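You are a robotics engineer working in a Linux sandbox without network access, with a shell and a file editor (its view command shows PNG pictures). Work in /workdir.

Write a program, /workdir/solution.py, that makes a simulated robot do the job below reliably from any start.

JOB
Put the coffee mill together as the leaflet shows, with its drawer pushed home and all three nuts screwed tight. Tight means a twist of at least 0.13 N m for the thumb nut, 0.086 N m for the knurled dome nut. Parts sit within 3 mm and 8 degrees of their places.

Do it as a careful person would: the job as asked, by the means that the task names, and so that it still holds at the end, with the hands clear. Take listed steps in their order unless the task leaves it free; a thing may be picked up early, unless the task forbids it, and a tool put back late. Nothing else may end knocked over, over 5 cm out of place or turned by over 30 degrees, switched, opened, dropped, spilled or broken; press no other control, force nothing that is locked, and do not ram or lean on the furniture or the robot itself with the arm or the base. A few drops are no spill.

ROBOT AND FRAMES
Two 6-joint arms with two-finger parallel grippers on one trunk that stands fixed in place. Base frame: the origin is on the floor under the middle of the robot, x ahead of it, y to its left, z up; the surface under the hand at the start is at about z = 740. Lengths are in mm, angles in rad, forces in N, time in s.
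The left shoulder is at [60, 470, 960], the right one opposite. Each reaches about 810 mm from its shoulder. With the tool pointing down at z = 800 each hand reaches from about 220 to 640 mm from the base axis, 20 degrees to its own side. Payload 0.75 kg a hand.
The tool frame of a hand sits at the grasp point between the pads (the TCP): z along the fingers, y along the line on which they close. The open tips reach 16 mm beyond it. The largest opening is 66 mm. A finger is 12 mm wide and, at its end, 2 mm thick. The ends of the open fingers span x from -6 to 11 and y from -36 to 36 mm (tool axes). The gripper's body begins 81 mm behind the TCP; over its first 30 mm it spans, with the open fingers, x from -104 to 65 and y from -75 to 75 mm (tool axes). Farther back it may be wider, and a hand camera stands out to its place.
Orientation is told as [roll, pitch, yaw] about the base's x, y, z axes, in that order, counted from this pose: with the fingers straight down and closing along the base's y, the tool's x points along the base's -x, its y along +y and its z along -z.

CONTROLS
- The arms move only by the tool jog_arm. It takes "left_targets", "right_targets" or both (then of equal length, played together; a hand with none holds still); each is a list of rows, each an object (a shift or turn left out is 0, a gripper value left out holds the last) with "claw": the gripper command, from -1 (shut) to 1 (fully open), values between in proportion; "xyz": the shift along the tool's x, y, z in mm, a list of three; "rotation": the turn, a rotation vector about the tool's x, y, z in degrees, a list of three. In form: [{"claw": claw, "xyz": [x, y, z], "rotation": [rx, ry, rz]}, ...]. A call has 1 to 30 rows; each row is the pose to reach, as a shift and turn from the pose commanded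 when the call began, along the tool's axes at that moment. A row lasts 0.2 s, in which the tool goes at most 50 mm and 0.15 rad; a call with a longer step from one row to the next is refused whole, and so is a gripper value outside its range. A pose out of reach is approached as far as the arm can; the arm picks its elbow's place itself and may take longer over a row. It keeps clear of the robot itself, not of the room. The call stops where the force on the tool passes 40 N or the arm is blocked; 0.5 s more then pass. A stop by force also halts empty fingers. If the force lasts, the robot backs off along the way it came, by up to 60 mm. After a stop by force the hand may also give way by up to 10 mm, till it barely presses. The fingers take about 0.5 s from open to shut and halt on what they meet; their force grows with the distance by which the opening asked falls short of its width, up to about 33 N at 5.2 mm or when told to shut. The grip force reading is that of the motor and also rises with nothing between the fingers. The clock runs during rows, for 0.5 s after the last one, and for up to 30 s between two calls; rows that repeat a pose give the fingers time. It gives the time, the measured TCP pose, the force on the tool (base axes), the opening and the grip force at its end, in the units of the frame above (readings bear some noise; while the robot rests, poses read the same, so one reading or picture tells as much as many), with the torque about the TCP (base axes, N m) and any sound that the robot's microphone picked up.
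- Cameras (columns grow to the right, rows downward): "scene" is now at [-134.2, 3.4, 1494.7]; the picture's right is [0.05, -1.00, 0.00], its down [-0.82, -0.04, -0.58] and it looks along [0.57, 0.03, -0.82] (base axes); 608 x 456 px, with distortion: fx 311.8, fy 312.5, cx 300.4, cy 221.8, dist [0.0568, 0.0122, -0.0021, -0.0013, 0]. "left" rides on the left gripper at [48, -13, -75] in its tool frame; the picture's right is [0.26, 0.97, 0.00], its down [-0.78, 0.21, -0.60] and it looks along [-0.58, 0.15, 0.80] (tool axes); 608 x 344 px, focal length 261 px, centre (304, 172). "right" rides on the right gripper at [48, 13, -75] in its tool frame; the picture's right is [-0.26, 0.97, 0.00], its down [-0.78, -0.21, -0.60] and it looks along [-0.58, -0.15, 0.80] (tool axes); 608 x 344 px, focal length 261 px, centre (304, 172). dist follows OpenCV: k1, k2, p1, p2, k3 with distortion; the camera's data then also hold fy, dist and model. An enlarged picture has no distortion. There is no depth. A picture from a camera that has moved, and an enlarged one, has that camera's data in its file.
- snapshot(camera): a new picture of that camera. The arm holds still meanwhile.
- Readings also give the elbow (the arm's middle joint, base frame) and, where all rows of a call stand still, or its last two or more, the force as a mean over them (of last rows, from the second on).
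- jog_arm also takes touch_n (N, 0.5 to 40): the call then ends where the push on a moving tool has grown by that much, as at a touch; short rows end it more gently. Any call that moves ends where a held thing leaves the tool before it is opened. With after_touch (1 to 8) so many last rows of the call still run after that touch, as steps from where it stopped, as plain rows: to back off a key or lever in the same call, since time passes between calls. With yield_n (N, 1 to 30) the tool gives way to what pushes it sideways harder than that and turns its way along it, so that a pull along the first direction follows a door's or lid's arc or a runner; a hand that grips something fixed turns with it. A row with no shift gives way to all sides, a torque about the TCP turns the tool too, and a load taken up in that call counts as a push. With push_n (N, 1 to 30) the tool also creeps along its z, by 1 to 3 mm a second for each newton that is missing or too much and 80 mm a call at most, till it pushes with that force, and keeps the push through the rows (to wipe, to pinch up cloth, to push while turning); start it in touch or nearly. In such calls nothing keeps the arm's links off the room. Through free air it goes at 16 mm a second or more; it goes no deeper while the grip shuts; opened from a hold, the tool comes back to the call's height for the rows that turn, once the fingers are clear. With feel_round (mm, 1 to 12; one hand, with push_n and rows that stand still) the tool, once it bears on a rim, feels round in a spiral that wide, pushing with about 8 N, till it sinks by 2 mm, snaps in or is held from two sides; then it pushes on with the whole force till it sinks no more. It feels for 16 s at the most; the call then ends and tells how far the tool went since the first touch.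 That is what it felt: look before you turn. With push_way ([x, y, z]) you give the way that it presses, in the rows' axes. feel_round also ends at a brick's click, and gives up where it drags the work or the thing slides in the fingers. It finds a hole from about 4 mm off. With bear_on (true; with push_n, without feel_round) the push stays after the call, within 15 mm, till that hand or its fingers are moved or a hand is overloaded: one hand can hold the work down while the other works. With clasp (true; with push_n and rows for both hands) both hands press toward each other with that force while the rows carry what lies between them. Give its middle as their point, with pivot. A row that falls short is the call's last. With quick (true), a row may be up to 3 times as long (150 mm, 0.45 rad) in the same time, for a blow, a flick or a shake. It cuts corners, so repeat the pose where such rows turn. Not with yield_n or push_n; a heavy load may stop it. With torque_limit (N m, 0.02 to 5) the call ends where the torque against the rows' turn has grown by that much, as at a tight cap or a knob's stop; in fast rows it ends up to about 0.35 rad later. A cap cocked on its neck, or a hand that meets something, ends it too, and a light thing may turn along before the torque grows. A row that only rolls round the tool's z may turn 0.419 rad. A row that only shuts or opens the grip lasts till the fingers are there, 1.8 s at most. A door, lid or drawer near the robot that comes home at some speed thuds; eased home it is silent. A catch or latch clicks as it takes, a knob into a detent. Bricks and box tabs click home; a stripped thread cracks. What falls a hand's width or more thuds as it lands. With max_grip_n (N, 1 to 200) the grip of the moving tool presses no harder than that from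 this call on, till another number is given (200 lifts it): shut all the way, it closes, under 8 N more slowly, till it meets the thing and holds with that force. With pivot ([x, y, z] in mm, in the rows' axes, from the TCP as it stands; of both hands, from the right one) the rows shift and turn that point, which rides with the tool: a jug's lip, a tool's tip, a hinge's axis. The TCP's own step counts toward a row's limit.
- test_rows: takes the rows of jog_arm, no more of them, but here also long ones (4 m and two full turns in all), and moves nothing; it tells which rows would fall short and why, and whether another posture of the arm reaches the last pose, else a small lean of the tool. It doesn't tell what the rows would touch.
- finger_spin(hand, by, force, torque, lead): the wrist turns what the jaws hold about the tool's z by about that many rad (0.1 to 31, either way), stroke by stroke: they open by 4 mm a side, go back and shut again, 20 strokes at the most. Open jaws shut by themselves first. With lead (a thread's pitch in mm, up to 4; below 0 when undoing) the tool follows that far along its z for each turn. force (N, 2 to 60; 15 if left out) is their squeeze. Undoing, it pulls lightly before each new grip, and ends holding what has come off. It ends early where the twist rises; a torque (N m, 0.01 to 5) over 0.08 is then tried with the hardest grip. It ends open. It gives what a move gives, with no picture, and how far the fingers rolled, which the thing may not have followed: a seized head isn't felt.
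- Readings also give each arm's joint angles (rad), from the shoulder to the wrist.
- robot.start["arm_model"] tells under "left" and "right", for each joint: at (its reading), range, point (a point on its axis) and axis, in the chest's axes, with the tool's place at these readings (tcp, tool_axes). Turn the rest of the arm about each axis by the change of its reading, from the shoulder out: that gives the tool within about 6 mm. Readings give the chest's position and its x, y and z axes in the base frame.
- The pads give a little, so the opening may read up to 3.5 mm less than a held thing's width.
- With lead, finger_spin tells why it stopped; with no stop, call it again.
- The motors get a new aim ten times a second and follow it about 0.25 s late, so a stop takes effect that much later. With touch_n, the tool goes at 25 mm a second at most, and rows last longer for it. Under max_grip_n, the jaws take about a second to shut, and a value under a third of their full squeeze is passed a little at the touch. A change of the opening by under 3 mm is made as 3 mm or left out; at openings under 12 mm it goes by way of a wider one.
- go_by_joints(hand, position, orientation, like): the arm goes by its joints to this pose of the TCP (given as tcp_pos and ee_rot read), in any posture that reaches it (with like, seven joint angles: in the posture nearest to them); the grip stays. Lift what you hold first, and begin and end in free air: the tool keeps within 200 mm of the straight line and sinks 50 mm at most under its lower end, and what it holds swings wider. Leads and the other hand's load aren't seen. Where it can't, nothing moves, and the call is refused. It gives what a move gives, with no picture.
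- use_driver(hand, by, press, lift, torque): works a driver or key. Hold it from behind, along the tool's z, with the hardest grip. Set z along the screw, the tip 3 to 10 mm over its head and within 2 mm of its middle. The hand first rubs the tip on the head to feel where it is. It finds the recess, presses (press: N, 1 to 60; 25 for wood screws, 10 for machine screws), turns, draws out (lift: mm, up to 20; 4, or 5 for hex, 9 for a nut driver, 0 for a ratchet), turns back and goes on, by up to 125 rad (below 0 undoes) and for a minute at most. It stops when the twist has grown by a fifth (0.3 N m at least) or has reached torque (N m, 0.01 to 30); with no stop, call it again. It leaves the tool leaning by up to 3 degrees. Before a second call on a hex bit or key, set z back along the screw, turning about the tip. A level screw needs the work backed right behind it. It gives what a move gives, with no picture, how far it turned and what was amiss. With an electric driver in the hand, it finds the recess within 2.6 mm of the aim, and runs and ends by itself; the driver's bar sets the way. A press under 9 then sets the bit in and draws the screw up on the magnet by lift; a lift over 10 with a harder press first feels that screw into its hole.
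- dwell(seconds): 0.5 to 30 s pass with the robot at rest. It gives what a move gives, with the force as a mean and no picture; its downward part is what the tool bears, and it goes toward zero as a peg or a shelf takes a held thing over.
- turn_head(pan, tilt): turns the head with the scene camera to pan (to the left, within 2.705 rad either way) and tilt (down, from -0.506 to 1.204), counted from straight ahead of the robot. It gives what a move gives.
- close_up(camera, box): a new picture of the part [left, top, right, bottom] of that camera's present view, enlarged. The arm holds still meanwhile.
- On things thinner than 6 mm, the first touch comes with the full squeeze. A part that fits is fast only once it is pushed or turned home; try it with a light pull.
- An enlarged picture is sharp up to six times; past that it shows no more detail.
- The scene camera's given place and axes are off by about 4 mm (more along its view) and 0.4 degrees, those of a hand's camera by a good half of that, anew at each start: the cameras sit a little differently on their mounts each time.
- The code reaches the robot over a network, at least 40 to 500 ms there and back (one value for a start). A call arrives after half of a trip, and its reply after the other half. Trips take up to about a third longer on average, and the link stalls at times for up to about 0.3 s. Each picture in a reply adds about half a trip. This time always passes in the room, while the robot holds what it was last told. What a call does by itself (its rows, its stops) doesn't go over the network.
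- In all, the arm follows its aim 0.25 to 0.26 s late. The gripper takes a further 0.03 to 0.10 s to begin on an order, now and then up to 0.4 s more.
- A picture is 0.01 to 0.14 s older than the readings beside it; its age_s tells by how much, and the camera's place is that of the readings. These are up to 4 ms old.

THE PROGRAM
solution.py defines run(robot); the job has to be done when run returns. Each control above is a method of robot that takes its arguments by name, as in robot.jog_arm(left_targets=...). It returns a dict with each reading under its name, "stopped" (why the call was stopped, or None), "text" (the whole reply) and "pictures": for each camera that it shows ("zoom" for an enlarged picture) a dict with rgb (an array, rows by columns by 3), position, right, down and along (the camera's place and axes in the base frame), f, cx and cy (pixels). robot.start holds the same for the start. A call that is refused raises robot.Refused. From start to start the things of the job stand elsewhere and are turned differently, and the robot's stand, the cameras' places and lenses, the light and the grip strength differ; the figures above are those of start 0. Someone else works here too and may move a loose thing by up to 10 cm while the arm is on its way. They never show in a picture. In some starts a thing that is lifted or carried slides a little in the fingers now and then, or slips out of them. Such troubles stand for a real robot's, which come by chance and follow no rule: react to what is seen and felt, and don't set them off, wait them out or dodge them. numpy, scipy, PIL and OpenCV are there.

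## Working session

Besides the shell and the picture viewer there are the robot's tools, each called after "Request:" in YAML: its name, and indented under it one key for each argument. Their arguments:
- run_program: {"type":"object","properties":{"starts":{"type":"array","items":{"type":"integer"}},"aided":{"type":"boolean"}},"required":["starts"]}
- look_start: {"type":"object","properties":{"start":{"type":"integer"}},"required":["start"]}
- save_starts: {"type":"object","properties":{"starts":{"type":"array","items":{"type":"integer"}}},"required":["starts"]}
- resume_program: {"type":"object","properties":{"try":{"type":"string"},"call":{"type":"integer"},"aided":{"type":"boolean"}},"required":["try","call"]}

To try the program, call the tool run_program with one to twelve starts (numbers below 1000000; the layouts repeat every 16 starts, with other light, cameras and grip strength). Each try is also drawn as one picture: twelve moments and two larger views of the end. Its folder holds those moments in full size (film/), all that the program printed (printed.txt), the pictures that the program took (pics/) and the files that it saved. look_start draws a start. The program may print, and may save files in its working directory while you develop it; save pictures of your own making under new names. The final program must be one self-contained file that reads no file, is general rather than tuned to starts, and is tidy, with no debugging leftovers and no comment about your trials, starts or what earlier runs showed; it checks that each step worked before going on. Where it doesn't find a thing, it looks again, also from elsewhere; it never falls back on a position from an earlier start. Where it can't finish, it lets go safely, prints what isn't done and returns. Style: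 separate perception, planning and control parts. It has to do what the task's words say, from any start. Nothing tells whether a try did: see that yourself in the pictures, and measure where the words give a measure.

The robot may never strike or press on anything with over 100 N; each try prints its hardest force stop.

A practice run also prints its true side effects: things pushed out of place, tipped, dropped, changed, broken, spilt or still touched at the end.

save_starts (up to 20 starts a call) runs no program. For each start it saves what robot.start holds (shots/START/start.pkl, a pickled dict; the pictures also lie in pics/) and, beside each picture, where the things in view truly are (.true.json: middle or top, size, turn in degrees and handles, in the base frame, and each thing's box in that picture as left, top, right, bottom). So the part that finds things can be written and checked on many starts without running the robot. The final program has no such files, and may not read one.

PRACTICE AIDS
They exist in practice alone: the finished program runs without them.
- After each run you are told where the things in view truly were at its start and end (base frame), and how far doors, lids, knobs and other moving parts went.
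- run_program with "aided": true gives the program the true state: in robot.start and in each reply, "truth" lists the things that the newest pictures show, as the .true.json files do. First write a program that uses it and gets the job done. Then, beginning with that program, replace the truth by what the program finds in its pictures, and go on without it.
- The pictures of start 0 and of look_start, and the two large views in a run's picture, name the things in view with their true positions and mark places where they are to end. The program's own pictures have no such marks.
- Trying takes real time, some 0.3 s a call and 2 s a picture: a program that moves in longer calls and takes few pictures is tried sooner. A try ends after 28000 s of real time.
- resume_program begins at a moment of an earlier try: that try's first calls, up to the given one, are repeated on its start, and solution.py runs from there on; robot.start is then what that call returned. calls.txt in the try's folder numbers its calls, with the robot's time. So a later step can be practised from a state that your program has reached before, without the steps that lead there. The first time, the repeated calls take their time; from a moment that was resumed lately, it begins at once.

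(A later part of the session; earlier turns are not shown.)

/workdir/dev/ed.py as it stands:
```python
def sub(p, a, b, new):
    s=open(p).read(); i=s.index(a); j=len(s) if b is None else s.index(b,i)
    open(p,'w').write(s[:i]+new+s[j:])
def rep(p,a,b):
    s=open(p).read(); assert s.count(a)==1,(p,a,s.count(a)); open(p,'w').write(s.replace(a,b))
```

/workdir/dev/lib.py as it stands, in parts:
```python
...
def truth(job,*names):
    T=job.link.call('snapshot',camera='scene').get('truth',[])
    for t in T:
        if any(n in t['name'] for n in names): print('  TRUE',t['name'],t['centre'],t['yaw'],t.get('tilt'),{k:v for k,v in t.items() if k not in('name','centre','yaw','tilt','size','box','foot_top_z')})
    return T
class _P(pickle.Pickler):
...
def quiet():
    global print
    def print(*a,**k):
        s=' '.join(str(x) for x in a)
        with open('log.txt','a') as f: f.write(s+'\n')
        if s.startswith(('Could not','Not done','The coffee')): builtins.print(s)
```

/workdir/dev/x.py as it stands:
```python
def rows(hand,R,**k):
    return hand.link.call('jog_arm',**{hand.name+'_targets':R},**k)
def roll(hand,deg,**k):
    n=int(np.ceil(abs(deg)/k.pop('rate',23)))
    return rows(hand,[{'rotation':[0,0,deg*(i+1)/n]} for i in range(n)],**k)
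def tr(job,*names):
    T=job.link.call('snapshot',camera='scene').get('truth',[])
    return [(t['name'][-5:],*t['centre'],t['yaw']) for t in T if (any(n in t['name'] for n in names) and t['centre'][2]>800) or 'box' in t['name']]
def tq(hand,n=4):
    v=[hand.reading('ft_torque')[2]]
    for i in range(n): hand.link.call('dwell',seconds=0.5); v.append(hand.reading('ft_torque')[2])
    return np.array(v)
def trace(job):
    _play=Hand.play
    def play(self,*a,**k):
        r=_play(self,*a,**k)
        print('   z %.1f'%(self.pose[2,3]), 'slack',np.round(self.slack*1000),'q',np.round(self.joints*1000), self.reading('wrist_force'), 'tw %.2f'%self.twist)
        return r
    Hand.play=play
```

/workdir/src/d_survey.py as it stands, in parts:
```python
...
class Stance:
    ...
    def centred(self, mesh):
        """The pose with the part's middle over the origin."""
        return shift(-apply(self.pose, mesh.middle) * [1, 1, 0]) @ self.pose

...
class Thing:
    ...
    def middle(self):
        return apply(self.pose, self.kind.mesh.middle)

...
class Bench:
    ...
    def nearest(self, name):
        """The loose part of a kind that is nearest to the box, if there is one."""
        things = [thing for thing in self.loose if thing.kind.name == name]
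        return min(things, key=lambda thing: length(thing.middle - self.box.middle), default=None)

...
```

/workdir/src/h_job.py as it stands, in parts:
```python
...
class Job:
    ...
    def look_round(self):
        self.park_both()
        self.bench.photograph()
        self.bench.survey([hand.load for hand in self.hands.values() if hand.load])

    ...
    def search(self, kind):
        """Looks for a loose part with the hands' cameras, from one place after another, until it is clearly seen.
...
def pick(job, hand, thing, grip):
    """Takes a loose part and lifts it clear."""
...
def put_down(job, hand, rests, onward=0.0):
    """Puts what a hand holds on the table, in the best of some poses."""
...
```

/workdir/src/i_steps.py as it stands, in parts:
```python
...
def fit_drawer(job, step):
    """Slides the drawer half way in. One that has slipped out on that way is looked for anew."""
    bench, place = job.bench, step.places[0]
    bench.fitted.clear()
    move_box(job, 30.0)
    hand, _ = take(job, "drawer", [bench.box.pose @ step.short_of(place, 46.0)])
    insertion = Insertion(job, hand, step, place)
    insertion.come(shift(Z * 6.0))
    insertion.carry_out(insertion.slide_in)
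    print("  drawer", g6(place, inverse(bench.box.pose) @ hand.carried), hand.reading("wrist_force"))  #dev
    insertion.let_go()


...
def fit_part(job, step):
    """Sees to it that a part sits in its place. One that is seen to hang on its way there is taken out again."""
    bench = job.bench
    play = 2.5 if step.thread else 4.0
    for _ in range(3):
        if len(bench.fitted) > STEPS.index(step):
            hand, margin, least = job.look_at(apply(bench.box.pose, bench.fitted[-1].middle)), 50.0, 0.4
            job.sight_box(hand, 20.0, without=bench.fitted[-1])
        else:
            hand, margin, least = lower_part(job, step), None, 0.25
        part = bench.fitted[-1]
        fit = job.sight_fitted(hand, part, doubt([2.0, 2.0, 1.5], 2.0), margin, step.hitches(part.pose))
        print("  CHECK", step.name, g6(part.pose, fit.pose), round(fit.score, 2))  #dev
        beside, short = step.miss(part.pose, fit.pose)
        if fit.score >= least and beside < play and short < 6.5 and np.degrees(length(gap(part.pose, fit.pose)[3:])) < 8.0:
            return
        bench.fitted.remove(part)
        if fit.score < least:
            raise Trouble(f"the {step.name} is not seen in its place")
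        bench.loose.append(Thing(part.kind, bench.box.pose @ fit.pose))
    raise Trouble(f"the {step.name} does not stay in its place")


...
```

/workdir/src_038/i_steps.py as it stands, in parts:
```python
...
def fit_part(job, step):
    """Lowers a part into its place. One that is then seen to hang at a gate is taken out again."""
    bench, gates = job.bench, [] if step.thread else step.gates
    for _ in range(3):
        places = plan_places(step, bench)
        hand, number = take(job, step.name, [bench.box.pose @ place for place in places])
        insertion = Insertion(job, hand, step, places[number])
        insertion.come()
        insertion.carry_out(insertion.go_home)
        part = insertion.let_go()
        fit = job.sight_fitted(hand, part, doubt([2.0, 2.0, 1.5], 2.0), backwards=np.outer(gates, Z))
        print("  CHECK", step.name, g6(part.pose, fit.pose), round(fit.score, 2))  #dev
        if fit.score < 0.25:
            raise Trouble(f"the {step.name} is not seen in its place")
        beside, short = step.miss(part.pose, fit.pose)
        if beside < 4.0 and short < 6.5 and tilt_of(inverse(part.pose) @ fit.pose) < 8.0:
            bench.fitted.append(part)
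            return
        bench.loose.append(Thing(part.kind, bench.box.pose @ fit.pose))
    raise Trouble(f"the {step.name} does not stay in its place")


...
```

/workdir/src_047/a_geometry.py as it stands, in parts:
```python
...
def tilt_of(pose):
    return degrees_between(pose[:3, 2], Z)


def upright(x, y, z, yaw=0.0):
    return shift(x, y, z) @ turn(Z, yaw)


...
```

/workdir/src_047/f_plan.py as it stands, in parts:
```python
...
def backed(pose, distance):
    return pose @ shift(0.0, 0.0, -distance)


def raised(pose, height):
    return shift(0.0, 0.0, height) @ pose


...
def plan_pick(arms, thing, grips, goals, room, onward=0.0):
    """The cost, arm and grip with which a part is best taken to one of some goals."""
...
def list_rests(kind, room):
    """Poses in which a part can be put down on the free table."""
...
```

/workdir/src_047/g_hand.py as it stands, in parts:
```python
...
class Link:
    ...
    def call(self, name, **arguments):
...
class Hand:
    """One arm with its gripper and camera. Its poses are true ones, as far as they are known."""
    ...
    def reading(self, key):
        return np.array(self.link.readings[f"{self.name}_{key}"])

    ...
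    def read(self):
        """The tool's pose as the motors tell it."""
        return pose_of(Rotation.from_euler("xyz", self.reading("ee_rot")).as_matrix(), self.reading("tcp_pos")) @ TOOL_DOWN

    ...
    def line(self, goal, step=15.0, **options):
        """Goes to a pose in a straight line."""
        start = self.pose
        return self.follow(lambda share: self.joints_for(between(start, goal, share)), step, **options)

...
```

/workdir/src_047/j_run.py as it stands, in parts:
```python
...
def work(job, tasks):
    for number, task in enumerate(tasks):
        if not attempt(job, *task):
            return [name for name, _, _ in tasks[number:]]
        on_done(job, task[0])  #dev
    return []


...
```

Request:
run_program:
  starts: [65,68,69,70,71,72,64,61]
  aided: true

```text
start 65: the program ran to its end; ended at 274 s after 144 calls; force stops 1, the hardest at 40 N; side effects: mill hopper is still touched; picture: runs/051_start65/film.png
truly, at the start (base frame, mm): coffee mill box middle [585.0, 14.0, 791.0], turned 80.0 degrees; mill drawer middle [500.0, 296.0, 769.0], turned 143.0 degrees; ring burr middle [492.0, 176.0, 762.0], turned -5.0 degrees; burr spindle middle [667.0, 184.0, 804.0], turned -90.0 degrees; mill hopper middle [655.0, -205.0, 776.0], turned -90.0 degrees; mill crank middle [423.0, -264.0, 758.0], turned 24.0 degrees; thumb nut middle [553.0, -165.0, 758.0], turned -104.0 degrees; thumb nut middle [494.0, -156.0, 758.0], turned 69.0 degrees; knurled dome nut middle [576.0, -355.0, 750.0], turned -166.0 degrees; hopper board middle [595.0, -205.0, 745.0], turned -90.0 degrees
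truly, at the end (base frame, mm): coffee mill box middle [273.0, 39.0, 826.0], turned -150.0 degrees; mill drawer middle [500.0, 296.0, 769.0], turned 143.0 degrees; ring burr middle [492.0, 176.0, 762.0], turned -5.0 degrees; burr spindle middle [667.0, 184.0, 804.0], turned -90.0 degrees; mill hopper middle [248.0, 83.0, 860.0], turned -120.0 degrees; mill crank middle [423.0, -264.0, 758.0], turned 24.0 degrees; thumb nut middle [553.0, -165.0, 758.0], turned -104.0 degrees; thumb nut middle [282.0, 129.0, 814.0], turned 92.0 degrees; knurled dome nut middle [576.0, -355.0, 750.0], turned -166.0 degrees; burr board middle [597.0, 229.0, 752.0], turned -90.0 degrees
Could not turn over: the thumb nut has slipped out of the fingers

start 68: the program ran to its end; ended at 455 s after 220 calls; force stops 1, the hardest at 40 N; side effects: none; picture: runs/051_start68/film.png
truly, at the start (base frame, mm): coffee mill box middle [525.0, 17.0, 791.0], turned -79.0 degrees; mill drawer middle [474.0, 335.0, 767.0], turned -109.0 degrees; ring burr middle [447.0, 147.0, 762.0], turned 16.0 degrees; burr spindle middle [620.0, 181.0, 804.0], turned -89.0 degrees; mill hopper middle [621.0, -198.0, 776.0], turned -89.0 degrees; mill crank middle [433.0, -246.0, 768.0], turned -46.0 degrees; thumb nut middle [442.0, -136.0, 758.0], turned -4.0 degrees; thumb nut middle [533.0, -209.0, 758.0], turned -153.0 degrees; knurled dome nut middle [445.0, -335.0, 750.0], turned -177.0 degrees; burr board middle [549.0, 224.0, 752.0], turned -89.0 degrees; hopper board middle [561.0, -199.0, 745.0], turned -89.0 degrees
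truly, at the end (base frame, mm): coffee mill box middle [290.0, -80.0, 791.0], turned 176.0 degrees; mill drawer middle [474.0, 335.0, 767.0], turned -109.0 degrees; ring burr middle [447.0, 147.0, 762.0], turned 16.0 degrees; burr spindle middle [620.0, 181.0, 804.0], turned -89.0 degrees; mill hopper middle [289.0, -80.0, 853.0], turned -139.0 degrees; mill crank middle [433.0, -246.0, 768.0], turned -46.0 degrees; thumb nut middle [235.0, -129.0, 845.0], turned -176.0 degrees; thumb nut middle [533.0, -209.0, 758.0], turned -153.0 degrees; knurled dome nut middle [445.0, -335.0, 750.0], turned -177.0 degrees

start 69: the program ran to its end; ended at 381 s after 205 calls; force stops 0; side effects: none; picture: runs/051_start69/film.png
truly, at the start (base frame, mm): coffee mill box middle [487.0, 61.0, 791.0], turned -94.0 degrees; mill drawer middle [477.0, 384.0, 767.0], turned -156.0 degrees; ring burr middle [460.0, 189.0, 762.0], turned 163.0 degrees; burr spindle middle [615.0, 230.0, 804.0], turned -90.0 degrees; mill hopper middle [622.0, -266.0, 775.0], turned 92.0 degrees; mill crank middle [502.0, -296.0, 758.0], turned 144.0 degrees; thumb nut middle [443.0, -150.0, 758.0], turned 40.0 degrees; thumb nut middle [522.0, -66.0, 758.0], turned -99.0 degrees; knurled dome nut middle [369.0, -194.0, 750.0], turned -111.0 degrees; hopper board middle [545.0, -155.0, 745.0], turned -90.0 degrees; burr board middle [545.0, 275.0, 752.0], turned -90.0 degrees
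truly, at the end (base frame, mm): coffee mill box middle [315.0, -58.0, 791.0], turned -178.0 degrees; mill drawer middle [477.0, 384.0, 767.0], turned -156.0 degrees; ring burr middle [460.0, 189.0, 762.0], turned 163.0 degrees; burr spindle middle [615.0, 230.0, 804.0], turned -90.0 degrees; mill hopper middle [315.0, -59.0, 853.0], turned -133.0 degrees; mill crank middle [502.0, -296.0, 758.0], turned 144.0 degrees; thumb nut middle [387.0, 281.0, 749.0], turned 3.0 degrees; thumb nut middle [522.0, -66.0, 758.0], turned -99.0 degrees; knurled dome nut middle [369.0, -194.0, 750.0], turned -111.0 degrees; burr board middle [545.0, 275.0, 752.0], turned -90.0 degrees; hopper board middle [545.0, -155.0, 745.0], turned -90.0 degrees; coffee mill leaflet middle [782.0, 109.0, 873.0], turned -90.0 degrees
Could not turn over: the thumb nut is not where it was

start 70: the program ran to its end; ended at 430 s after 236 calls; force stops 0; side effects: none; picture: runs/051_start70/film.png
truly, at the start (base frame, mm): coffee mill box middle [520.0, 9.0, 791.0], turned -92.0 degrees; mill drawer middle [459.0, 285.0, 769.0], turned -27.0 degrees; ring burr middle [562.0, 181.0, 762.0], turned 32.0 degrees; burr spindle middle [626.0, 194.0, 804.0], turned -86.0 degrees; mill hopper middle [613.0, -192.0, 776.0], turned 100.0 degrees; mill crank middle [472.0, -265.0, 768.0], turned 86.0 degrees; thumb nut middle [521.0, -129.0, 758.0], turned 50.0 degrees; thumb nut middle [476.0, -138.0, 758.0], turned -129.0 degrees; knurled dome nut middle [401.0, -288.0, 750.0], turned 174.0 degrees; burr board middle [554.0, 235.0, 752.0], turned -86.0 degrees; hopper board middle [545.0, -205.0, 745.0], turned -90.0 degrees
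truly, at the end (base frame, mm): coffee mill box middle [299.0, -78.0, 791.0], turned -179.0 degrees; mill drawer middle [459.0, 285.0, 769.0], turned -27.0 degrees; ring burr middle [562.0, 181.0, 762.0], turned 32.0 degrees; burr spindle middle [626.0, 194.0, 804.0], turned -86.0 degrees; mill hopper middle [301.0, -78.0, 853.0], turned 46.0 degrees; mill crank middle [472.0, -265.0, 768.0], turned 86.0 degrees; thumb nut middle [521.0, -129.0, 758.0], turned 50.0 degrees; thumb nut middle [248.0, -131.0, 845.0], turned -111.0 degrees; knurled dome nut middle [401.0, -288.0, 750.0], turned 174.0 degrees

start 71: the program ran to its end; ended at 355 s after 159 calls; force stops 0; side effects: none; picture: runs/051_start71/film.png
truly, at the start (base frame, mm): coffee mill box middle [496.0, 7.0, 791.0], turned 20.0 degrees; mill drawer middle [445.0, 291.0, 769.0], turned -58.0 degrees; ring burr middle [616.0, 273.0, 762.0], turned -27.0 degrees; burr spindle middle [626.0, 179.0, 804.0], turned -88.0 degrees; mill hopper middle [630.0, -248.0, 776.0], turned -92.0 degrees; mill crank middle [480.0, -226.0, 768.0], turned 20.0 degrees; thumb nut middle [536.0, -116.0, 758.0], turned 176.0 degrees; thumb nut middle [471.0, -120.0, 758.0], turned -70.0 degrees; knurled dome nut middle [459.0, -308.0, 760.0], turned 31.0 degrees; hopper board middle [545.0, -205.0, 745.0], turned -90.0 degrees; burr board middle [555.0, 221.0, 752.0], turned -88.0 degrees
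truly, at the end (base frame, mm): coffee mill box middle [293.0, -74.0, 791.0], turned 179.0 degrees; mill drawer middle [445.0, 291.0, 769.0], turned -58.0 degrees; ring burr middle [616.0, 273.0, 762.0], turned -27.0 degrees; burr spindle middle [626.0, 179.0, 804.0], turned -88.0 degrees; mill hopper middle [293.0, -74.0, 853.0], turned -136.0 degrees; mill crank middle [480.0, -226.0, 768.0], turned 20.0 degrees; thumb nut middle [536.0, -116.0, 758.0], turned 176.0 degrees; thumb nut middle [329.0, 163.0, 749.0], turned 0.0 degrees; knurled dome nut middle [459.0, -308.0, 760.0], turned 31.0 degrees; burr board middle [555.0, 221.0, 752.0], turned -88.0 degrees
Could not put on the second thumb nut: the thumb nut has slipped out of the fingers.
Could not turn over: the thumb nut is not where it was

start 72: the program ran to its end; ended at 370 s after 210 calls; force stops 0; side effects: none; picture: runs/051_start72/film.png
truly, at the start (base frame, mm): coffee mill box middle [459.0, 16.0, 791.0], turned -114.0 degrees; mill drawer middle [536.0, 329.0, 769.0], turned -148.0 degrees; ring burr middle [570.0, 181.0, 762.0], turned -36.0 degrees; burr spindle middle [636.0, 201.0, 804.0], turned -84.0 degrees; mill hopper middle [644.0, -262.0, 776.0], turned 2.0 degrees; mill crank middle [408.0, -277.0, 765.0], turned 59.0 degrees; thumb nut middle [475.0, -126.0, 758.0], turned -129.0 degrees; thumb nut middle [521.0, -141.0, 758.0], turned -173.0 degrees; knurled dome nut middle [496.0, -332.0, 750.0], turned 156.0 degrees; burr board middle [562.0, 238.0, 752.0], turned -84.0 degrees; hopper board middle [545.0, -205.0, 745.0], turned -90.0 degrees
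truly, at the end (base frame, mm): coffee mill box middle [309.0, -78.0, 791.0], turned -178.0 degrees; mill drawer middle [536.0, 329.0, 769.0], turned -148.0 degrees; ring burr middle [570.0, 181.0, 762.0], turned -36.0 degrees; burr spindle middle [636.0, 201.0, 804.0], turned -84.0 degrees; mill hopper middle [309.0, -79.0, 853.0], turned 47.0 degrees; mill crank middle [408.0, -277.0, 765.0], turned 59.0 degrees; thumb nut middle [259.0, -131.0, 845.0], turned -110.0 degrees; thumb nut middle [521.0, -141.0, 758.0], turned -173.0 degrees; knurled dome nut middle [496.0, -332.0, 750.0], turned 156.0 degrees

start 64: the program ran to its end; ended at 440 s after 212 calls; force stops 0; side effects: none; picture: runs/051_start64/film.png
truly, at the start (base frame, mm): coffee mill box middle [440.0, 120.0, 791.0], turned -164.0 degrees; mill drawer middle [534.0, 431.0, 768.0], turned 68.0 degrees; ring burr middle [410.0, 258.0, 759.0], turned 86.0 degrees; burr spindle middle [613.0, 280.0, 804.0], turned -93.0 degrees; mill hopper middle [613.0, -136.0, 776.0], turned 80.0 degrees; mill crank middle [460.0, -106.0, 768.0], turned -90.0 degrees; thumb nut middle [428.0, -28.0, 758.0], turned -35.0 degrees; thumb nut middle [525.0, -39.0, 758.0], turned -108.0 degrees; knurled dome nut middle [492.0, -208.0, 760.0], turned 148.0 degrees; hopper board middle [545.0, -105.0, 745.0], turned -90.0 degrees; burr board middle [545.0, 328.0, 752.0], turned -93.0 degrees
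truly, at the end (base frame, mm): coffee mill box middle [306.0, -79.0, 791.0], turned -180.0 degrees; mill drawer middle [534.0, 431.0, 768.0], turned 68.0 degrees; ring burr middle [410.0, 258.0, 759.0], turned 86.0 degrees; burr spindle middle [613.0, 280.0, 804.0], turned -93.0 degrees; mill hopper middle [305.0, -79.0, 853.0], turned -135.0 degrees; mill crank middle [460.0, -106.0, 768.0], turned -90.0 degrees; thumb nut middle [254.0, -131.0, 845.0], turned 159.0 degrees; thumb nut middle [525.0, -39.0, 758.0], turned -108.0 degrees; knurled dome nut middle [492.0, -208.0, 760.0], turned 148.0 degrees; burr board middle [545.0, 328.0, 752.0], turned -93.0 degrees

start 61: the program ran to its end; ended at 254 s after 118 calls; force stops 0; side effects: mill box is still touched; mill hopper is still touched; picture: runs/051_start61/film.png
truly, at the start (base frame, mm): coffee mill box middle [439.0, 14.0, 791.0], turned -64.0 degrees; mill drawer middle [589.0, 280.0, 769.0], turned 63.0 degrees; ring burr middle [446.0, 158.0, 762.0], turned 74.0 degrees; burr spindle middle [615.0, 180.0, 804.0], turned -90.0 degrees; mill hopper middle [605.0, -205.0, 776.0], turned -90.0 degrees; mill crank middle [390.0, -278.0, 764.0], turned -1.0 degrees; thumb nut middle [460.0, -139.0, 758.0], turned -5.0 degrees; thumb nut middle [520.0, -205.0, 758.0], turned 90.0 degrees; knurled dome nut middle [475.0, -255.0, 760.0], turned 70.0 degrees; hopper board middle [545.0, -205.0, 745.0], turned -90.0 degrees; burr board middle [545.0, 225.0, 752.0], turned -90.0 degrees
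truly, at the end (base frame, mm): coffee mill box middle [268.0, 32.0, 826.0], turned -154.0 degrees; mill drawer middle [589.0, 280.0, 769.0], turned 63.0 degrees; ring burr middle [446.0, 158.0, 762.0], turned 74.0 degrees; burr spindle middle [615.0, 180.0, 804.0], turned -90.0 degrees; mill hopper middle [244.0, 79.0, 862.0], turned -124.0 degrees; mill crank middle [390.0, -278.0, 764.0], turned -1.0 degrees; thumb nut middle [282.0, 121.0, 817.0], turned -9.0 degrees; thumb nut middle [520.0, -205.0, 758.0], turned 90.0 degrees; knurled dome nut middle [475.0, -255.0, 760.0], turned 70.0 degrees; burr board middle [545.0, 225.0, 752.0], turned -90.0 degrees; hopper board middle [545.0, -205.0, 745.0], turned -90.0 degrees
Could not turn over: the thumb nut has slipped out of the fingers
```

```bash
cd /workdir; for s in 61 65 68 69 71 70; do echo == $s; sed -n '/TURN OVER/,$p' runs/051_start$s/log.txt | grep "DONE\|PICK\|PUT\|SLID\|BLOCKED\|TROUBLE\|MISSED\|SOUND\|STOP\|twists\|CHECK\|Could\|SCAN\|CLOSE\|crept\|TRUE\|height\|TURN\|  put\|held\|opening" | cut -c1-160; done
```

```text
== 61
TURN OVER
PICK thumb nut left 45 18.9
  opening 17.6 [-0.44 -0.28  1.17  0.17 -0.35  0.11] 30.0
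  held [ 0.87 -0.03  0.8  -0.53  2.07  0.47] 17.6
PUT thumb nut [328. 232. 750.] 75 90 14.753516161074996
  STOP 117 jog_arm stopped in row 14 (left hand): the held thing left the tool; the commanded pose is now the measured one
Could not turn over: the thumb nut has slipped out of the fingers
  TROUBLE call 118 box [268, 32, 826] y-154.0 t53; drawer [589, 280, 769] y63.0 t0; burr [446, 158, 762] y74.0 t0; spindle [615, 180, 804] y-90.0 t0; hopper [24
== 65
TURN OVER
PICK thumb nut left 45 18.8
  opening 18.4 [ 0.42 -0.11  1.33  0.09 -0.03  0.04] 28.0
  held [-0.7  -0.16  2.34 -0.01  2.33  0.19] 17.6
PUT thumb nut [328. 232. 750.] 75 90 14.73246037297329
  STOP 143 jog_arm stopped in row 14 (left hand): the force on the tool passed its limit at 40 N (the readings are from after the stop); the commanded pose is n
Could not turn over: the thumb nut has slipped out of the fingers
  TROUBLE call 144 box [273, 39, 826] y-150.0 t55; drawer [500, 296, 769] y143.0 t0; burr [492, 176, 762] y-5.0 t0; spindle [667, 184, 804] y-90.0 t0; hopper [2
== 68
TURN OVER
PICK thumb nut left 45 23.6
  opening 17.8 [ 0.03  0.35 -0.14  0.41 -0.    0.43] 33.2
  held [ 0.8  -0.02  1.11  1.24 -0.89 -0.7 ] 17.8
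PUT thumb nut [330. 248. 750.] -90 90 16.698284483741237
  STOP 120 jog_arm stopped in row 3 (left hand): the force on the tool passed its limit at 40 N (the readings are from after the stop); the commanded pose is no
  put [ 0.38 -0.03 -1.88 -0.14  0.    0.23] [-5.5  3.3  9.8]
PICK thumb nut left 50 6.7
  opening 17.6 [-0.03  0.93  0.77 -0.38 -0.2   0.01] 32.7
  held [ 0.58 -0.11  0.5  -0.08 -0.41  0.09] 17.6
  CHECK thumb nut [-0.03 -0.63 -1.74  0.25  0.1  -0.13] 0.66
  TRUE thumb nut [236.0, -130.0, 839.0] 154.0 180 {}
  TRUE thumb nut [533.0, -209.0, 758.0] -153.0 0 {}
TURN OVER
PICK thumb nut left 45 22.8
  opening 18.6 [-0.46 -0.33 -0.53  0.25 -0.16 -0.08] 33.3
  held [-0.29 -0.03 -0.2   0.34  0.21 -0.25] 18.6
PUT thumb nut [330. 248. 750.] -90 90 16.214097053882632
  put [ 1.28 -2.62 -0.53 -0.66 -0.46 -0.45] [-6.1  4.4 14. ]
PICK thumb nut left 45 6.2
  opening 17.6 [-0.64  0.27 -0.29  0.62  0.16  0.21] 33.1
  held [-0.18 -0.09 -0.25  0.26  0.56 -0.04] 17.6
  CHECK thumb nut [-0.15  0.18  0.18 -0.41 -0.23 -0.06] 0.72
  TRUE thumb nut [235.0, -129.0, 845.0] -176.0 0 {}
  TRUE thumb nut [533.0, -209.0, 758.0] -153.0 0 {}
  TRUE thumb nut [235.0, -129.0, 845.0] -176.0 0 {}
  TRUE thumb nut [533.0, -209.0, 758.0] -153.0 0 {}
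== 69
TURN OVER
PICK thumb nut left 45 19.1
  opening 18.9 [ 0.14 -0.51  0.72  0.03 -0.12  0.16] 33.4
  held [ 0.71 -0.13  0.79  0.21 -0.71 -0.01] 18.9
PUT thumb nut [330. 248. 750.] -90 90 14.952948105349522
  put [ 1.9  -1.65 -0.42 -0.71 -0.45  0.37] [-6.5  4.8 13.7]
PICK thumb nut left 45 4.9
  opening 17.7 [ 0.99 -0.63 -0.69  0.19 -0.06  0.18] 32.5
  held [ 0.78 -0.12  1.45  0.03  2.37 -0.08] 17.7
  BLOCKED thumb nut 5.8
  CHECK thumb nut [-0.39 -2.7  -1.84 -0.31  0.27  0.11] 0.65
PICK thumb nut right 15 2.2
  opening 18.6 [ 0.27  1.46 -0.27  0.29 -0.29  0.03] 33.2
  held [ 1.51  0.12  0.16 -0.29  0.48  0.25] 18.6
  CHECK thumb nut [ 1.28  1.11 -2.32  0.08  1.27  0.1 ] 0.59
  TRUE thumb nut [365.0, -5.0, 839.0] 126.0 180 {}
  TRUE thumb nut [522.0, -66.0, 758.0] -99.0 0 {}
TURN OVER
PICK thumb nut left 45 20.0
  opening 17.7 [ 0.35 -0.32 -0.29 -0.1   0.03 -0.1 ] 32.9
  held [-0.22 -0.15  0.26 -0.23 -0.2  -0.21] 17.7
PUT thumb nut [330. 248. 750.] -90 90 14.954565751745879
  put [ 1.65 -0.04 -1.3  -0.12  0.08  0.29] [-6.5  2.1 10.3]
PICK thumb nut left 45 4.9
Could not turn over: the thumb nut is not where it was
  TROUBLE call 205 box [315, -58, 791] y-178.0 t0; drawer [477, 384, 767] y-156.0 t10; burr [460, 189, 762] y163.0 t0; spindle [615, 230, 804] y-90.0 t0; hopper
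== 71
TURN OVER
PICK thumb nut left 45 19.1
  opening 18.9 [ 0.69 -0.2   0.1   0.1  -0.17 -0.06] 31.8
  held [-0.17 -0.01  0.32  0.03 -0.56 -0.15] 18.9
PUT thumb nut [330. 248. 750.] -90 90 14.959678687469458
  put [ 0.67 -0.94 -0.07 -0.55  0.14  0.12] [-9.1  4.1 15.5]
PICK thumb nut left 45 4.9
Could not turn over: the thumb nut is not where it was
  TROUBLE call 159 box [293, -74, 791] y179.0 t0; drawer [445, 291, 769] y-58.0 t0; burr [616, 273, 762] y-27.0 t0; spindle [626, 179, 804] y-88.0 t0; hopper [2
== 70
TURN OVER
PICK thumb nut left 45 23.8
  opening 18.5 [ 0.18 -0.27 -0.09  0.33 -0.23  0.36] 33.1
  held [-0.12 -0.06 -0.26  0.56 -0.83 -0.16] 18.5
PUT thumb nut [332. 248. 750.] -105 90 16.423101173611908
  put [-0.49 -1.27 -1.95 -0.15  0.08 -0.13] [-4.6  0.6  6.4]
PICK thumb nut left 50 6.4
  opening 17.7 [-0.93  0.81 -1.05  0.47  0.02  0.06] 32.5
  held [-0.48 -0.13 -0.4  -0.07  0.2   0.03] 17.7
  CHECK thumb nut [ 1.43 -2.41 -1.38  0.02 -0.27  0.32] 0.6
PICK thumb nut right 0 1.6
  opening 18.7 [ 0.6   0.31 -0.04 -0.06  0.06  0.17] 32.8
  held [-0.72  0.06  1.    0.06  0.19  0.13] 18.7
  CHECK thumb nut [ 1.79  0.84 -0.96 -0.52  0.49 -0.13] 0.45
  TRUE thumb nut [521.0, -129.0, 758.0] 50.0 0 {}
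  TRUE thumb nut [249.0, -131.0, 839.0] 24.0 180 {}
TURN OVER
PICK thumb nut left 45 24.0
  opening 18.7 [ 0.2  -0.71  0.36  0.27  0.18  0.38] 32.6
  held [-0.05 -0.11 -1.12  0.37 -0.28  0.32] 18.7
PUT thumb nut [332. 248. 750.] -105 90 16.41318331739853
  put [ 1.38 -1.01 -2.32  0.   -0.12 -0.35] [-6.2  2.7 10.1]
PICK thumb nut left 50 6.3
  opening 17.7 [ 0.27  1.65 -0.79  0.34  0.22  0.2 ] 33.5
  held [-0.06 -0.13 -0.83  0.24  0.05 -0.2 ] 17.7
  CHECK thumb nut [ 0.37  0.01 -0.21  0.57  0.77 -0.05] 0.67
  TRUE thumb nut [521.0, -129.0, 758.0] 50.0 0 {}
  TRUE thumb nut [248.0, -131.0, 845.0] -111.0 0 {}
  TRUE thumb nut [521.0, -129.0, 758.0] 50.0 0 {}
  TRUE thumb nut [248.0, -131.0, 845.0] -111.0 0 {}
```

```bash
cd /workdir
cat > /tmp/s.py <<'EOF'
import glob,re,numpy as np
for name in ('thumb nut','dome nut','crank','hopper','ring','spindle'):
    R=[]
    for f in sorted(glob.glob('/workdir/runs/0[34]*/log.txt')):
        for l in open(f):
            m=re.match(r'\s+CHECK %s \[(.*)\] ([\d.]+)'%name,l)
            if m:
                v=np.array(m.group(1).split(),float); R.append((np.hypot(*v[:2]),v[2],np.linalg.norm(v[3:]),float(m.group(2)),f[14:25]))
    A=np.array([r[:4] for r in R]); print(name,len(R),'beside pct',np.percentile(A[:,0],[50,90,97]).round(1),'z',np.percentile(A[:,1],[3,50,97]).round(1),'score',np.percentile(A[:,3],[3,10,50]).round(2))
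    for r in sorted(R,key=lambda r:-r[0])[:7]: print('    %.1f z%.1f a%.1f s%.2f %s'%r)
EOF
python3 /tmp/s.py
```

```text
thumb nut 130 beside pct [0.6 1.  1.2] z [-0.4  0.1  0.6] score [0.53 0.56 0.62]
    3.3 z-0.6 a1.1 s0.32 042_start16
    1.6 z0.5 a0.9 s0.54 049_start71
    1.3 z0.7 a0.2 s0.62 041_start16
    1.2 z0.3 a0.4 s0.67 041_start27
    1.2 z0.2 a0.4 s0.68 043_start47
    1.2 z0.2 a0.2 s0.64 037_start23
    1.1 z-0.0 a0.2 s0.64 041_start4/
dome nut 60 beside pct [0.4 0.8 1.5] z [-0.5  0.6  1.8] score [0.43 0.51 0.62]
    4.6 z0.5 a1.0 s0.60 041_start4/
    3.0 z1.4 a1.3 s0.53 041_start18
    1.1 z7.3 a0.9 s0.51 036_start17
    0.9 z1.1 a0.9 s0.64 037_start18
    0.9 z0.3 a0.4 s0.48 043_start46
    0.9 z-0.6 a0.4 s0.51 041_start13
    0.8 z0.5 a0.3 s0.73 037_start31
crank 63 beside pct [0.4 2.3 3.1] z [-1.1  0.5  4.4] score [0.44 0.49 0.56]
    3.3 z3.2 a2.0 s0.60 042_start12
    3.3 z-1.0 a3.8 s0.51 036_start14
    3.0 z3.9 a3.4 s0.56 042_start32
    3.0 z-1.5 a3.9 s0.42 036_start12
    2.7 z-1.0 a4.3 s0.52 036_start5/
    2.4 z0.1 a0.8 s0.51 041_start5/
    2.3 z-1.4 a3.3 s0.50 036_start3/
hopper 68 beside pct [0.7 1.1 1.3] z [-0.4  0.1  0.5] score [0.64 0.65 0.72]
    1.5 z0.2 a0.3 s0.73 043_start44
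    1.5 z0.5 a0.3 s0.70 036_start12
    1.3 z-0.5 a0.3 s0.77 041_start14
    1.2 z0.2 a0.3 s0.75 037_start22
    1.2 z0.1 a0.3 s0.75 037_start31
    1.2 z0.3 a0.6 s0.65 036_start17
    1.2 z0.5 a0.7 s0.66 043_start42
ring 75 beside pct [0.5 0.7 0.7] z [0.2 0.5 1.1] score [0.57 0.58 0.66]
    0.9 z0.3 a0.2 s0.69 049_start69
    0.9 z1.8 a1.3 s0.52 042_start16
    0.7 z0.3 a0.2 s0.67 043_start44
    0.7 z0.4 a0.1 s0.77 038_start1/
    0.7 z0.4 a0.3 s0.67 036_start2/
    0.7 z1.0 a0.2 s0.63 036_start5/
    0.7 z0.4 a0.1 s0.69 042_start33
spindle 69 beside pct [0.5 0.9 1.1] z [-0.8 -0.3  0.1] score [0.43 0.48 0.54]
    1.5 z-1.4 a0.2 s0.55 036_start10
    1.2 z-0.1 a0.2 s0.56 049_start69
    1.1 z0.1 a0.5 s0.53 041_start18
    1.0 z-0.4 a0.9 s0.51 036_start0/
    0.9 z-0.8 a0.2 s0.48 036_start12
    0.9 z-0.2 a0.5 s0.54 043_start46
    0.9 z-0.1 a0.4 s0.62 049_start72
```

```bash
cd /workdir && for r in 041_start4 041_start18 042_start16 036_start17; do echo == $r; grep "PICK\|PUT\|SLID\|BLOCKED\|TROUBLE\|MISSED\|SOUND\|STOP\|CHECK\|Could\|crank at\|DONE\|DROP" runs/$r/log.txt | tail -14 | cut -c1-150; done; cat dev/noscrew.py
```

```text
== 041_start4
PICK thumb nut right 10 1.3
DROP over place thumb nut 5.8
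  CHECK thumb nut [-0.29  0.57  0.13 -0.38  0.06 -0.03] 0.67
DONE put on the second thumb nut t=460
PICK crank right 3 2.1
DROP over place crank 22.2
  CHECK crank [-0.92 -0.37  0.96 -3.79  0.15  0.89] 0.45
DONE put on the crank t=504
PICK dome nut right 10 1.2
DROP over place dome nut 5.4
  CHECK dome nut [ 3.94 -2.31  0.51  0.35  0.96 -0.15] 0.6
PICK dome nut right 6 1.6
  CHECK dome nut [ 0.06 -0.67 -0.19  0.47 -0.13 -0.08] 0.79
DONE put on the dome nut t=590
== 041_start18
DROP over place thumb nut 5.8
  CHECK thumb nut [-0.8   0.06  0.1  -0.11  0.   -0.04] 0.46
DONE put on the first thumb nut t=433
PICK thumb nut right 10 3.4
  CHECK thumb nut [-0.63  0.1  -0.28 -0.06  0.27 -0.04] 0.59
DONE put on the second thumb nut t=494
PICK crank right 11 3.3
DROP over place crank 22.2
  CHECK crank [-0.85  0.24  0.73 -2.55 -0.1   0.01] 0.5
DONE put on the crank t=540
PICK dome nut right 5 1.8
DROP over place dome nut 5.4
  CHECK dome nut [ 0.35 -2.99  1.36  0.89  0.96 -0.17] 0.53
DONE put on the dome nut t=580
== 042_start16
PICK thumb nut right 25 3.9
DROP over place thumb nut 5.8
Could not put on the second thumb nut: it has slipped.
  TROUBLE call 291 box [308, -79, 791] y-179.0 t0; drawer [307, -50, 769] y-180.0 t0; burr [308, -80, 827] y-179.0 t0; spindle [308, -80, 855] y-177.0
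  CHECK thumb nut [-1.69  2.88 -0.64 -1.14  0.06 -0.03] 0.32
Could not put on the second thumb nut: the thumb nut is not seen in its place.
  TROUBLE call 302 box [308, -79, 791] y-179.0 t0; drawer [307, -50, 769] y-180.0 t0; burr [308, -80, 827] y-179.0 t0; spindle [308, -80, 855] y-177.0
Could not put on the second thumb nut: no hand can take the thumb nut.
  TROUBLE call 332 box [308, -79, 791] y-179.0 t0; drawer [307, -50, 769] y-180.0 t0; burr [308, -80, 827] y-179.0 t0; spindle [308, -80, 855] y-177.0
PICK thumb nut right 2 20.4
Could not put on the second thumb nut: the thumb nut is not where it was.
  TROUBLE call 345 box [308, -79, 791] y-179.0 t0; drawer [307, -50, 769] y-180.0 t0; burr [308, -80, 827] y-179.0 t0; spindle [308, -80, 855] y-177.0
Could not put on the second thumb nut: no hand can take the thumb nut.
  TROUBLE call 375 box [308, -79, 791] y-179.0 t0; drawer [307, -50, 769] y-180.0 t0; burr [308, -80, 827] y-179.0 t0; spindle [308, -80, 855] y-177.0
== 036_start17
PICK crank right 4 2.1
  CHECK crank [ 0.42 -0.36  1.26  5.96  5.79  0.26] 0.52
DONE put on the crank t=476
PICK dome nut right 10 1.3
  CHECK dome nut [ 0.9   0.56  7.34 -0.87 -0.07  0.16] 0.51
PICK dome nut right 10 1.4
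Could not put on the dome nut: the box is not where it was.
  TROUBLE call 386 box [297, -83, 791] y175.0 t0; drawer [299, -54, 769] y175.0 t0; burr [297, -83, 827] y-5.0 t0; spindle [295, -78, 868] y-105.0 t14
Could not put on the dome nut: the box is not where it was.
  TROUBLE call 396 box [297, -83, 791] y175.0 t0; drawer [299, -54, 769] y175.0 t0; burr [297, -83, 827] y-5.0 t0; spindle [295, -78, 868] y-105.0 t14
Could not put on the dome nut: the box is not where it was.
  TROUBLE call 406 box [297, -83, 791] y175.0 t0; drawer [299, -54, 769] y175.0 t0; burr [297, -83, 827] y-5.0 t0; spindle [295, -78, 868] y-105.0 t14
Could not put on the dome nut: the box is not where it was.
  TROUBLE call 416 box [297, -83, 791] y175.0 t0; drawer [299, -54, 769] y175.0 t0; burr [297, -83, 827] y-5.0 t0; spindle [295, -78, 868] y-105.0 t14
exec(open('/workdir/dev/lib.py').read()); exec(open('/workdir/dev/x.py').read()); quiet()
def run(robot):
    job=Job(robot)
    undone=work(job,[t for t in TASKS if not t[0].startswith(('tighten','turn the'))])
    print("Not done: "+", ".join(undone) if undone else "The coffee mill is laid together")
```

```bash
cd /workdir && cat > /tmp/e.py <<'EOF'
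exec(open('/workdir/dev/ed.py').read())
rep('src/i_steps.py','''    play = 2.5 if step.thread else 4.0
''','')
rep('src/i_steps.py','beside < play and','beside < 4.0 and')
EOF
python3 /tmp/e.py
cat > dev/lay.py <<'EOF'
exec(open('/workdir/dev/lib.py').read()); exec(open('/workdir/dev/x.py').read()); quiet()
def run(robot):
    job=Job(robot); b=job.bench
    if work(job,[TASKS[0]]): return
    ease=int(os.getcwd().split('start')[-1])%2; kind=KINDS['thumb nut']; arms={'right':job.arms['right']}
    def where(tag):
        T=[t for t in job.link.call('snapshot',camera='left').get('truth',[])+job.link.call('snapshot',camera='scene').get('truth',[]) if t['name']=='thumb nut' and t['centre'][1]>100]
        print('   AT',tag,*([T[0]['centre'],T[0]['yaw'],T[0]['tilt']] if T else []),job.hands['left'].reading('wrist_force'))
    inner=Hand.release
    def release(hand,opening):
        if ease: hand.line(raised(hand.pose,0.7))
        where('held'); hand.load=None; hand.grip(opening); where('open'); hand.line(backed(hand.pose,55.0)); hand.grip(FULL_OPENING); where('back')
    nut=b.nearest('thumb nut'); b.loose.remove(nut); other=b.nearest('thumb nut'); b.loose.remove(other); b.cups.append(other.body); b.loose.append(nut)
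    room=b.room(nut); rests=[r for r in list_rests(kind,room) if tilt_of(r)<10 and r[1,3]>0]
    _,name,grip=plan_pick(job.arms,nut,GRIPS['thumb nut'],rests,room)
    pick(job,job.hands[name],nut,grip); put_down(job,job.hands[name],rests)
    Hand.release=release; hand=job.hands['left']; left={'left':hand.arm}
    try:
      for n in range(4):
        nut=b.nearest('thumb nut'); b.loose.remove(nut); room=b.room()
        rests=[upright(330,230,TABLE_Z,y)@kind.stances[1].centred(kind.mesh) for y in (-90,90)]
        things=[Thing(kind,upright(*nut.middle[:2],TABLE_Z,y)@END_FOR_END) for y in range(0,360,15)]
        c=[plan_pick(left,t,SPARE_GRIPS['thumb nut'],rests,room) for t in things]; k=int(np.argmin([x[0] for x in c]))
        b.loose.append(things[k]); pick(job,hand,things[k],c[k][2]); print('LAY'); put_down(job,hand,rests)
        nut=b.nearest('thumb nut'); room=b.room(nut); Hand.release=inner
        ups=[upright(330,230,TABLE_Z,y) for y in range(0,360,15)]
        _,_,grip=plan_pick(left,nut,GRIPS['thumb nut'],ups,room)
        try: pick(job,hand,nut,grip)
        except Trouble as t:
            print('Could not',t); where('lost'); job.look_round(); b.loose=[t for t in b.loose if t.kind.name!='thumb nut' or t.middle[1]>50]; job.search(kind); nut=b.nearest('thumb nut')
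            pick(job,hand,nut,plan_pick(left,nut,GRIPS['thumb nut'],ups,b.room(nut))[2])
        put_down(job,hand,ups); Hand.release=release
    except (Trouble,AttributeError) as t: print('Could not go on',t)
EOF
cp dev/lay.py solution.py
```

```text
(no output)
```

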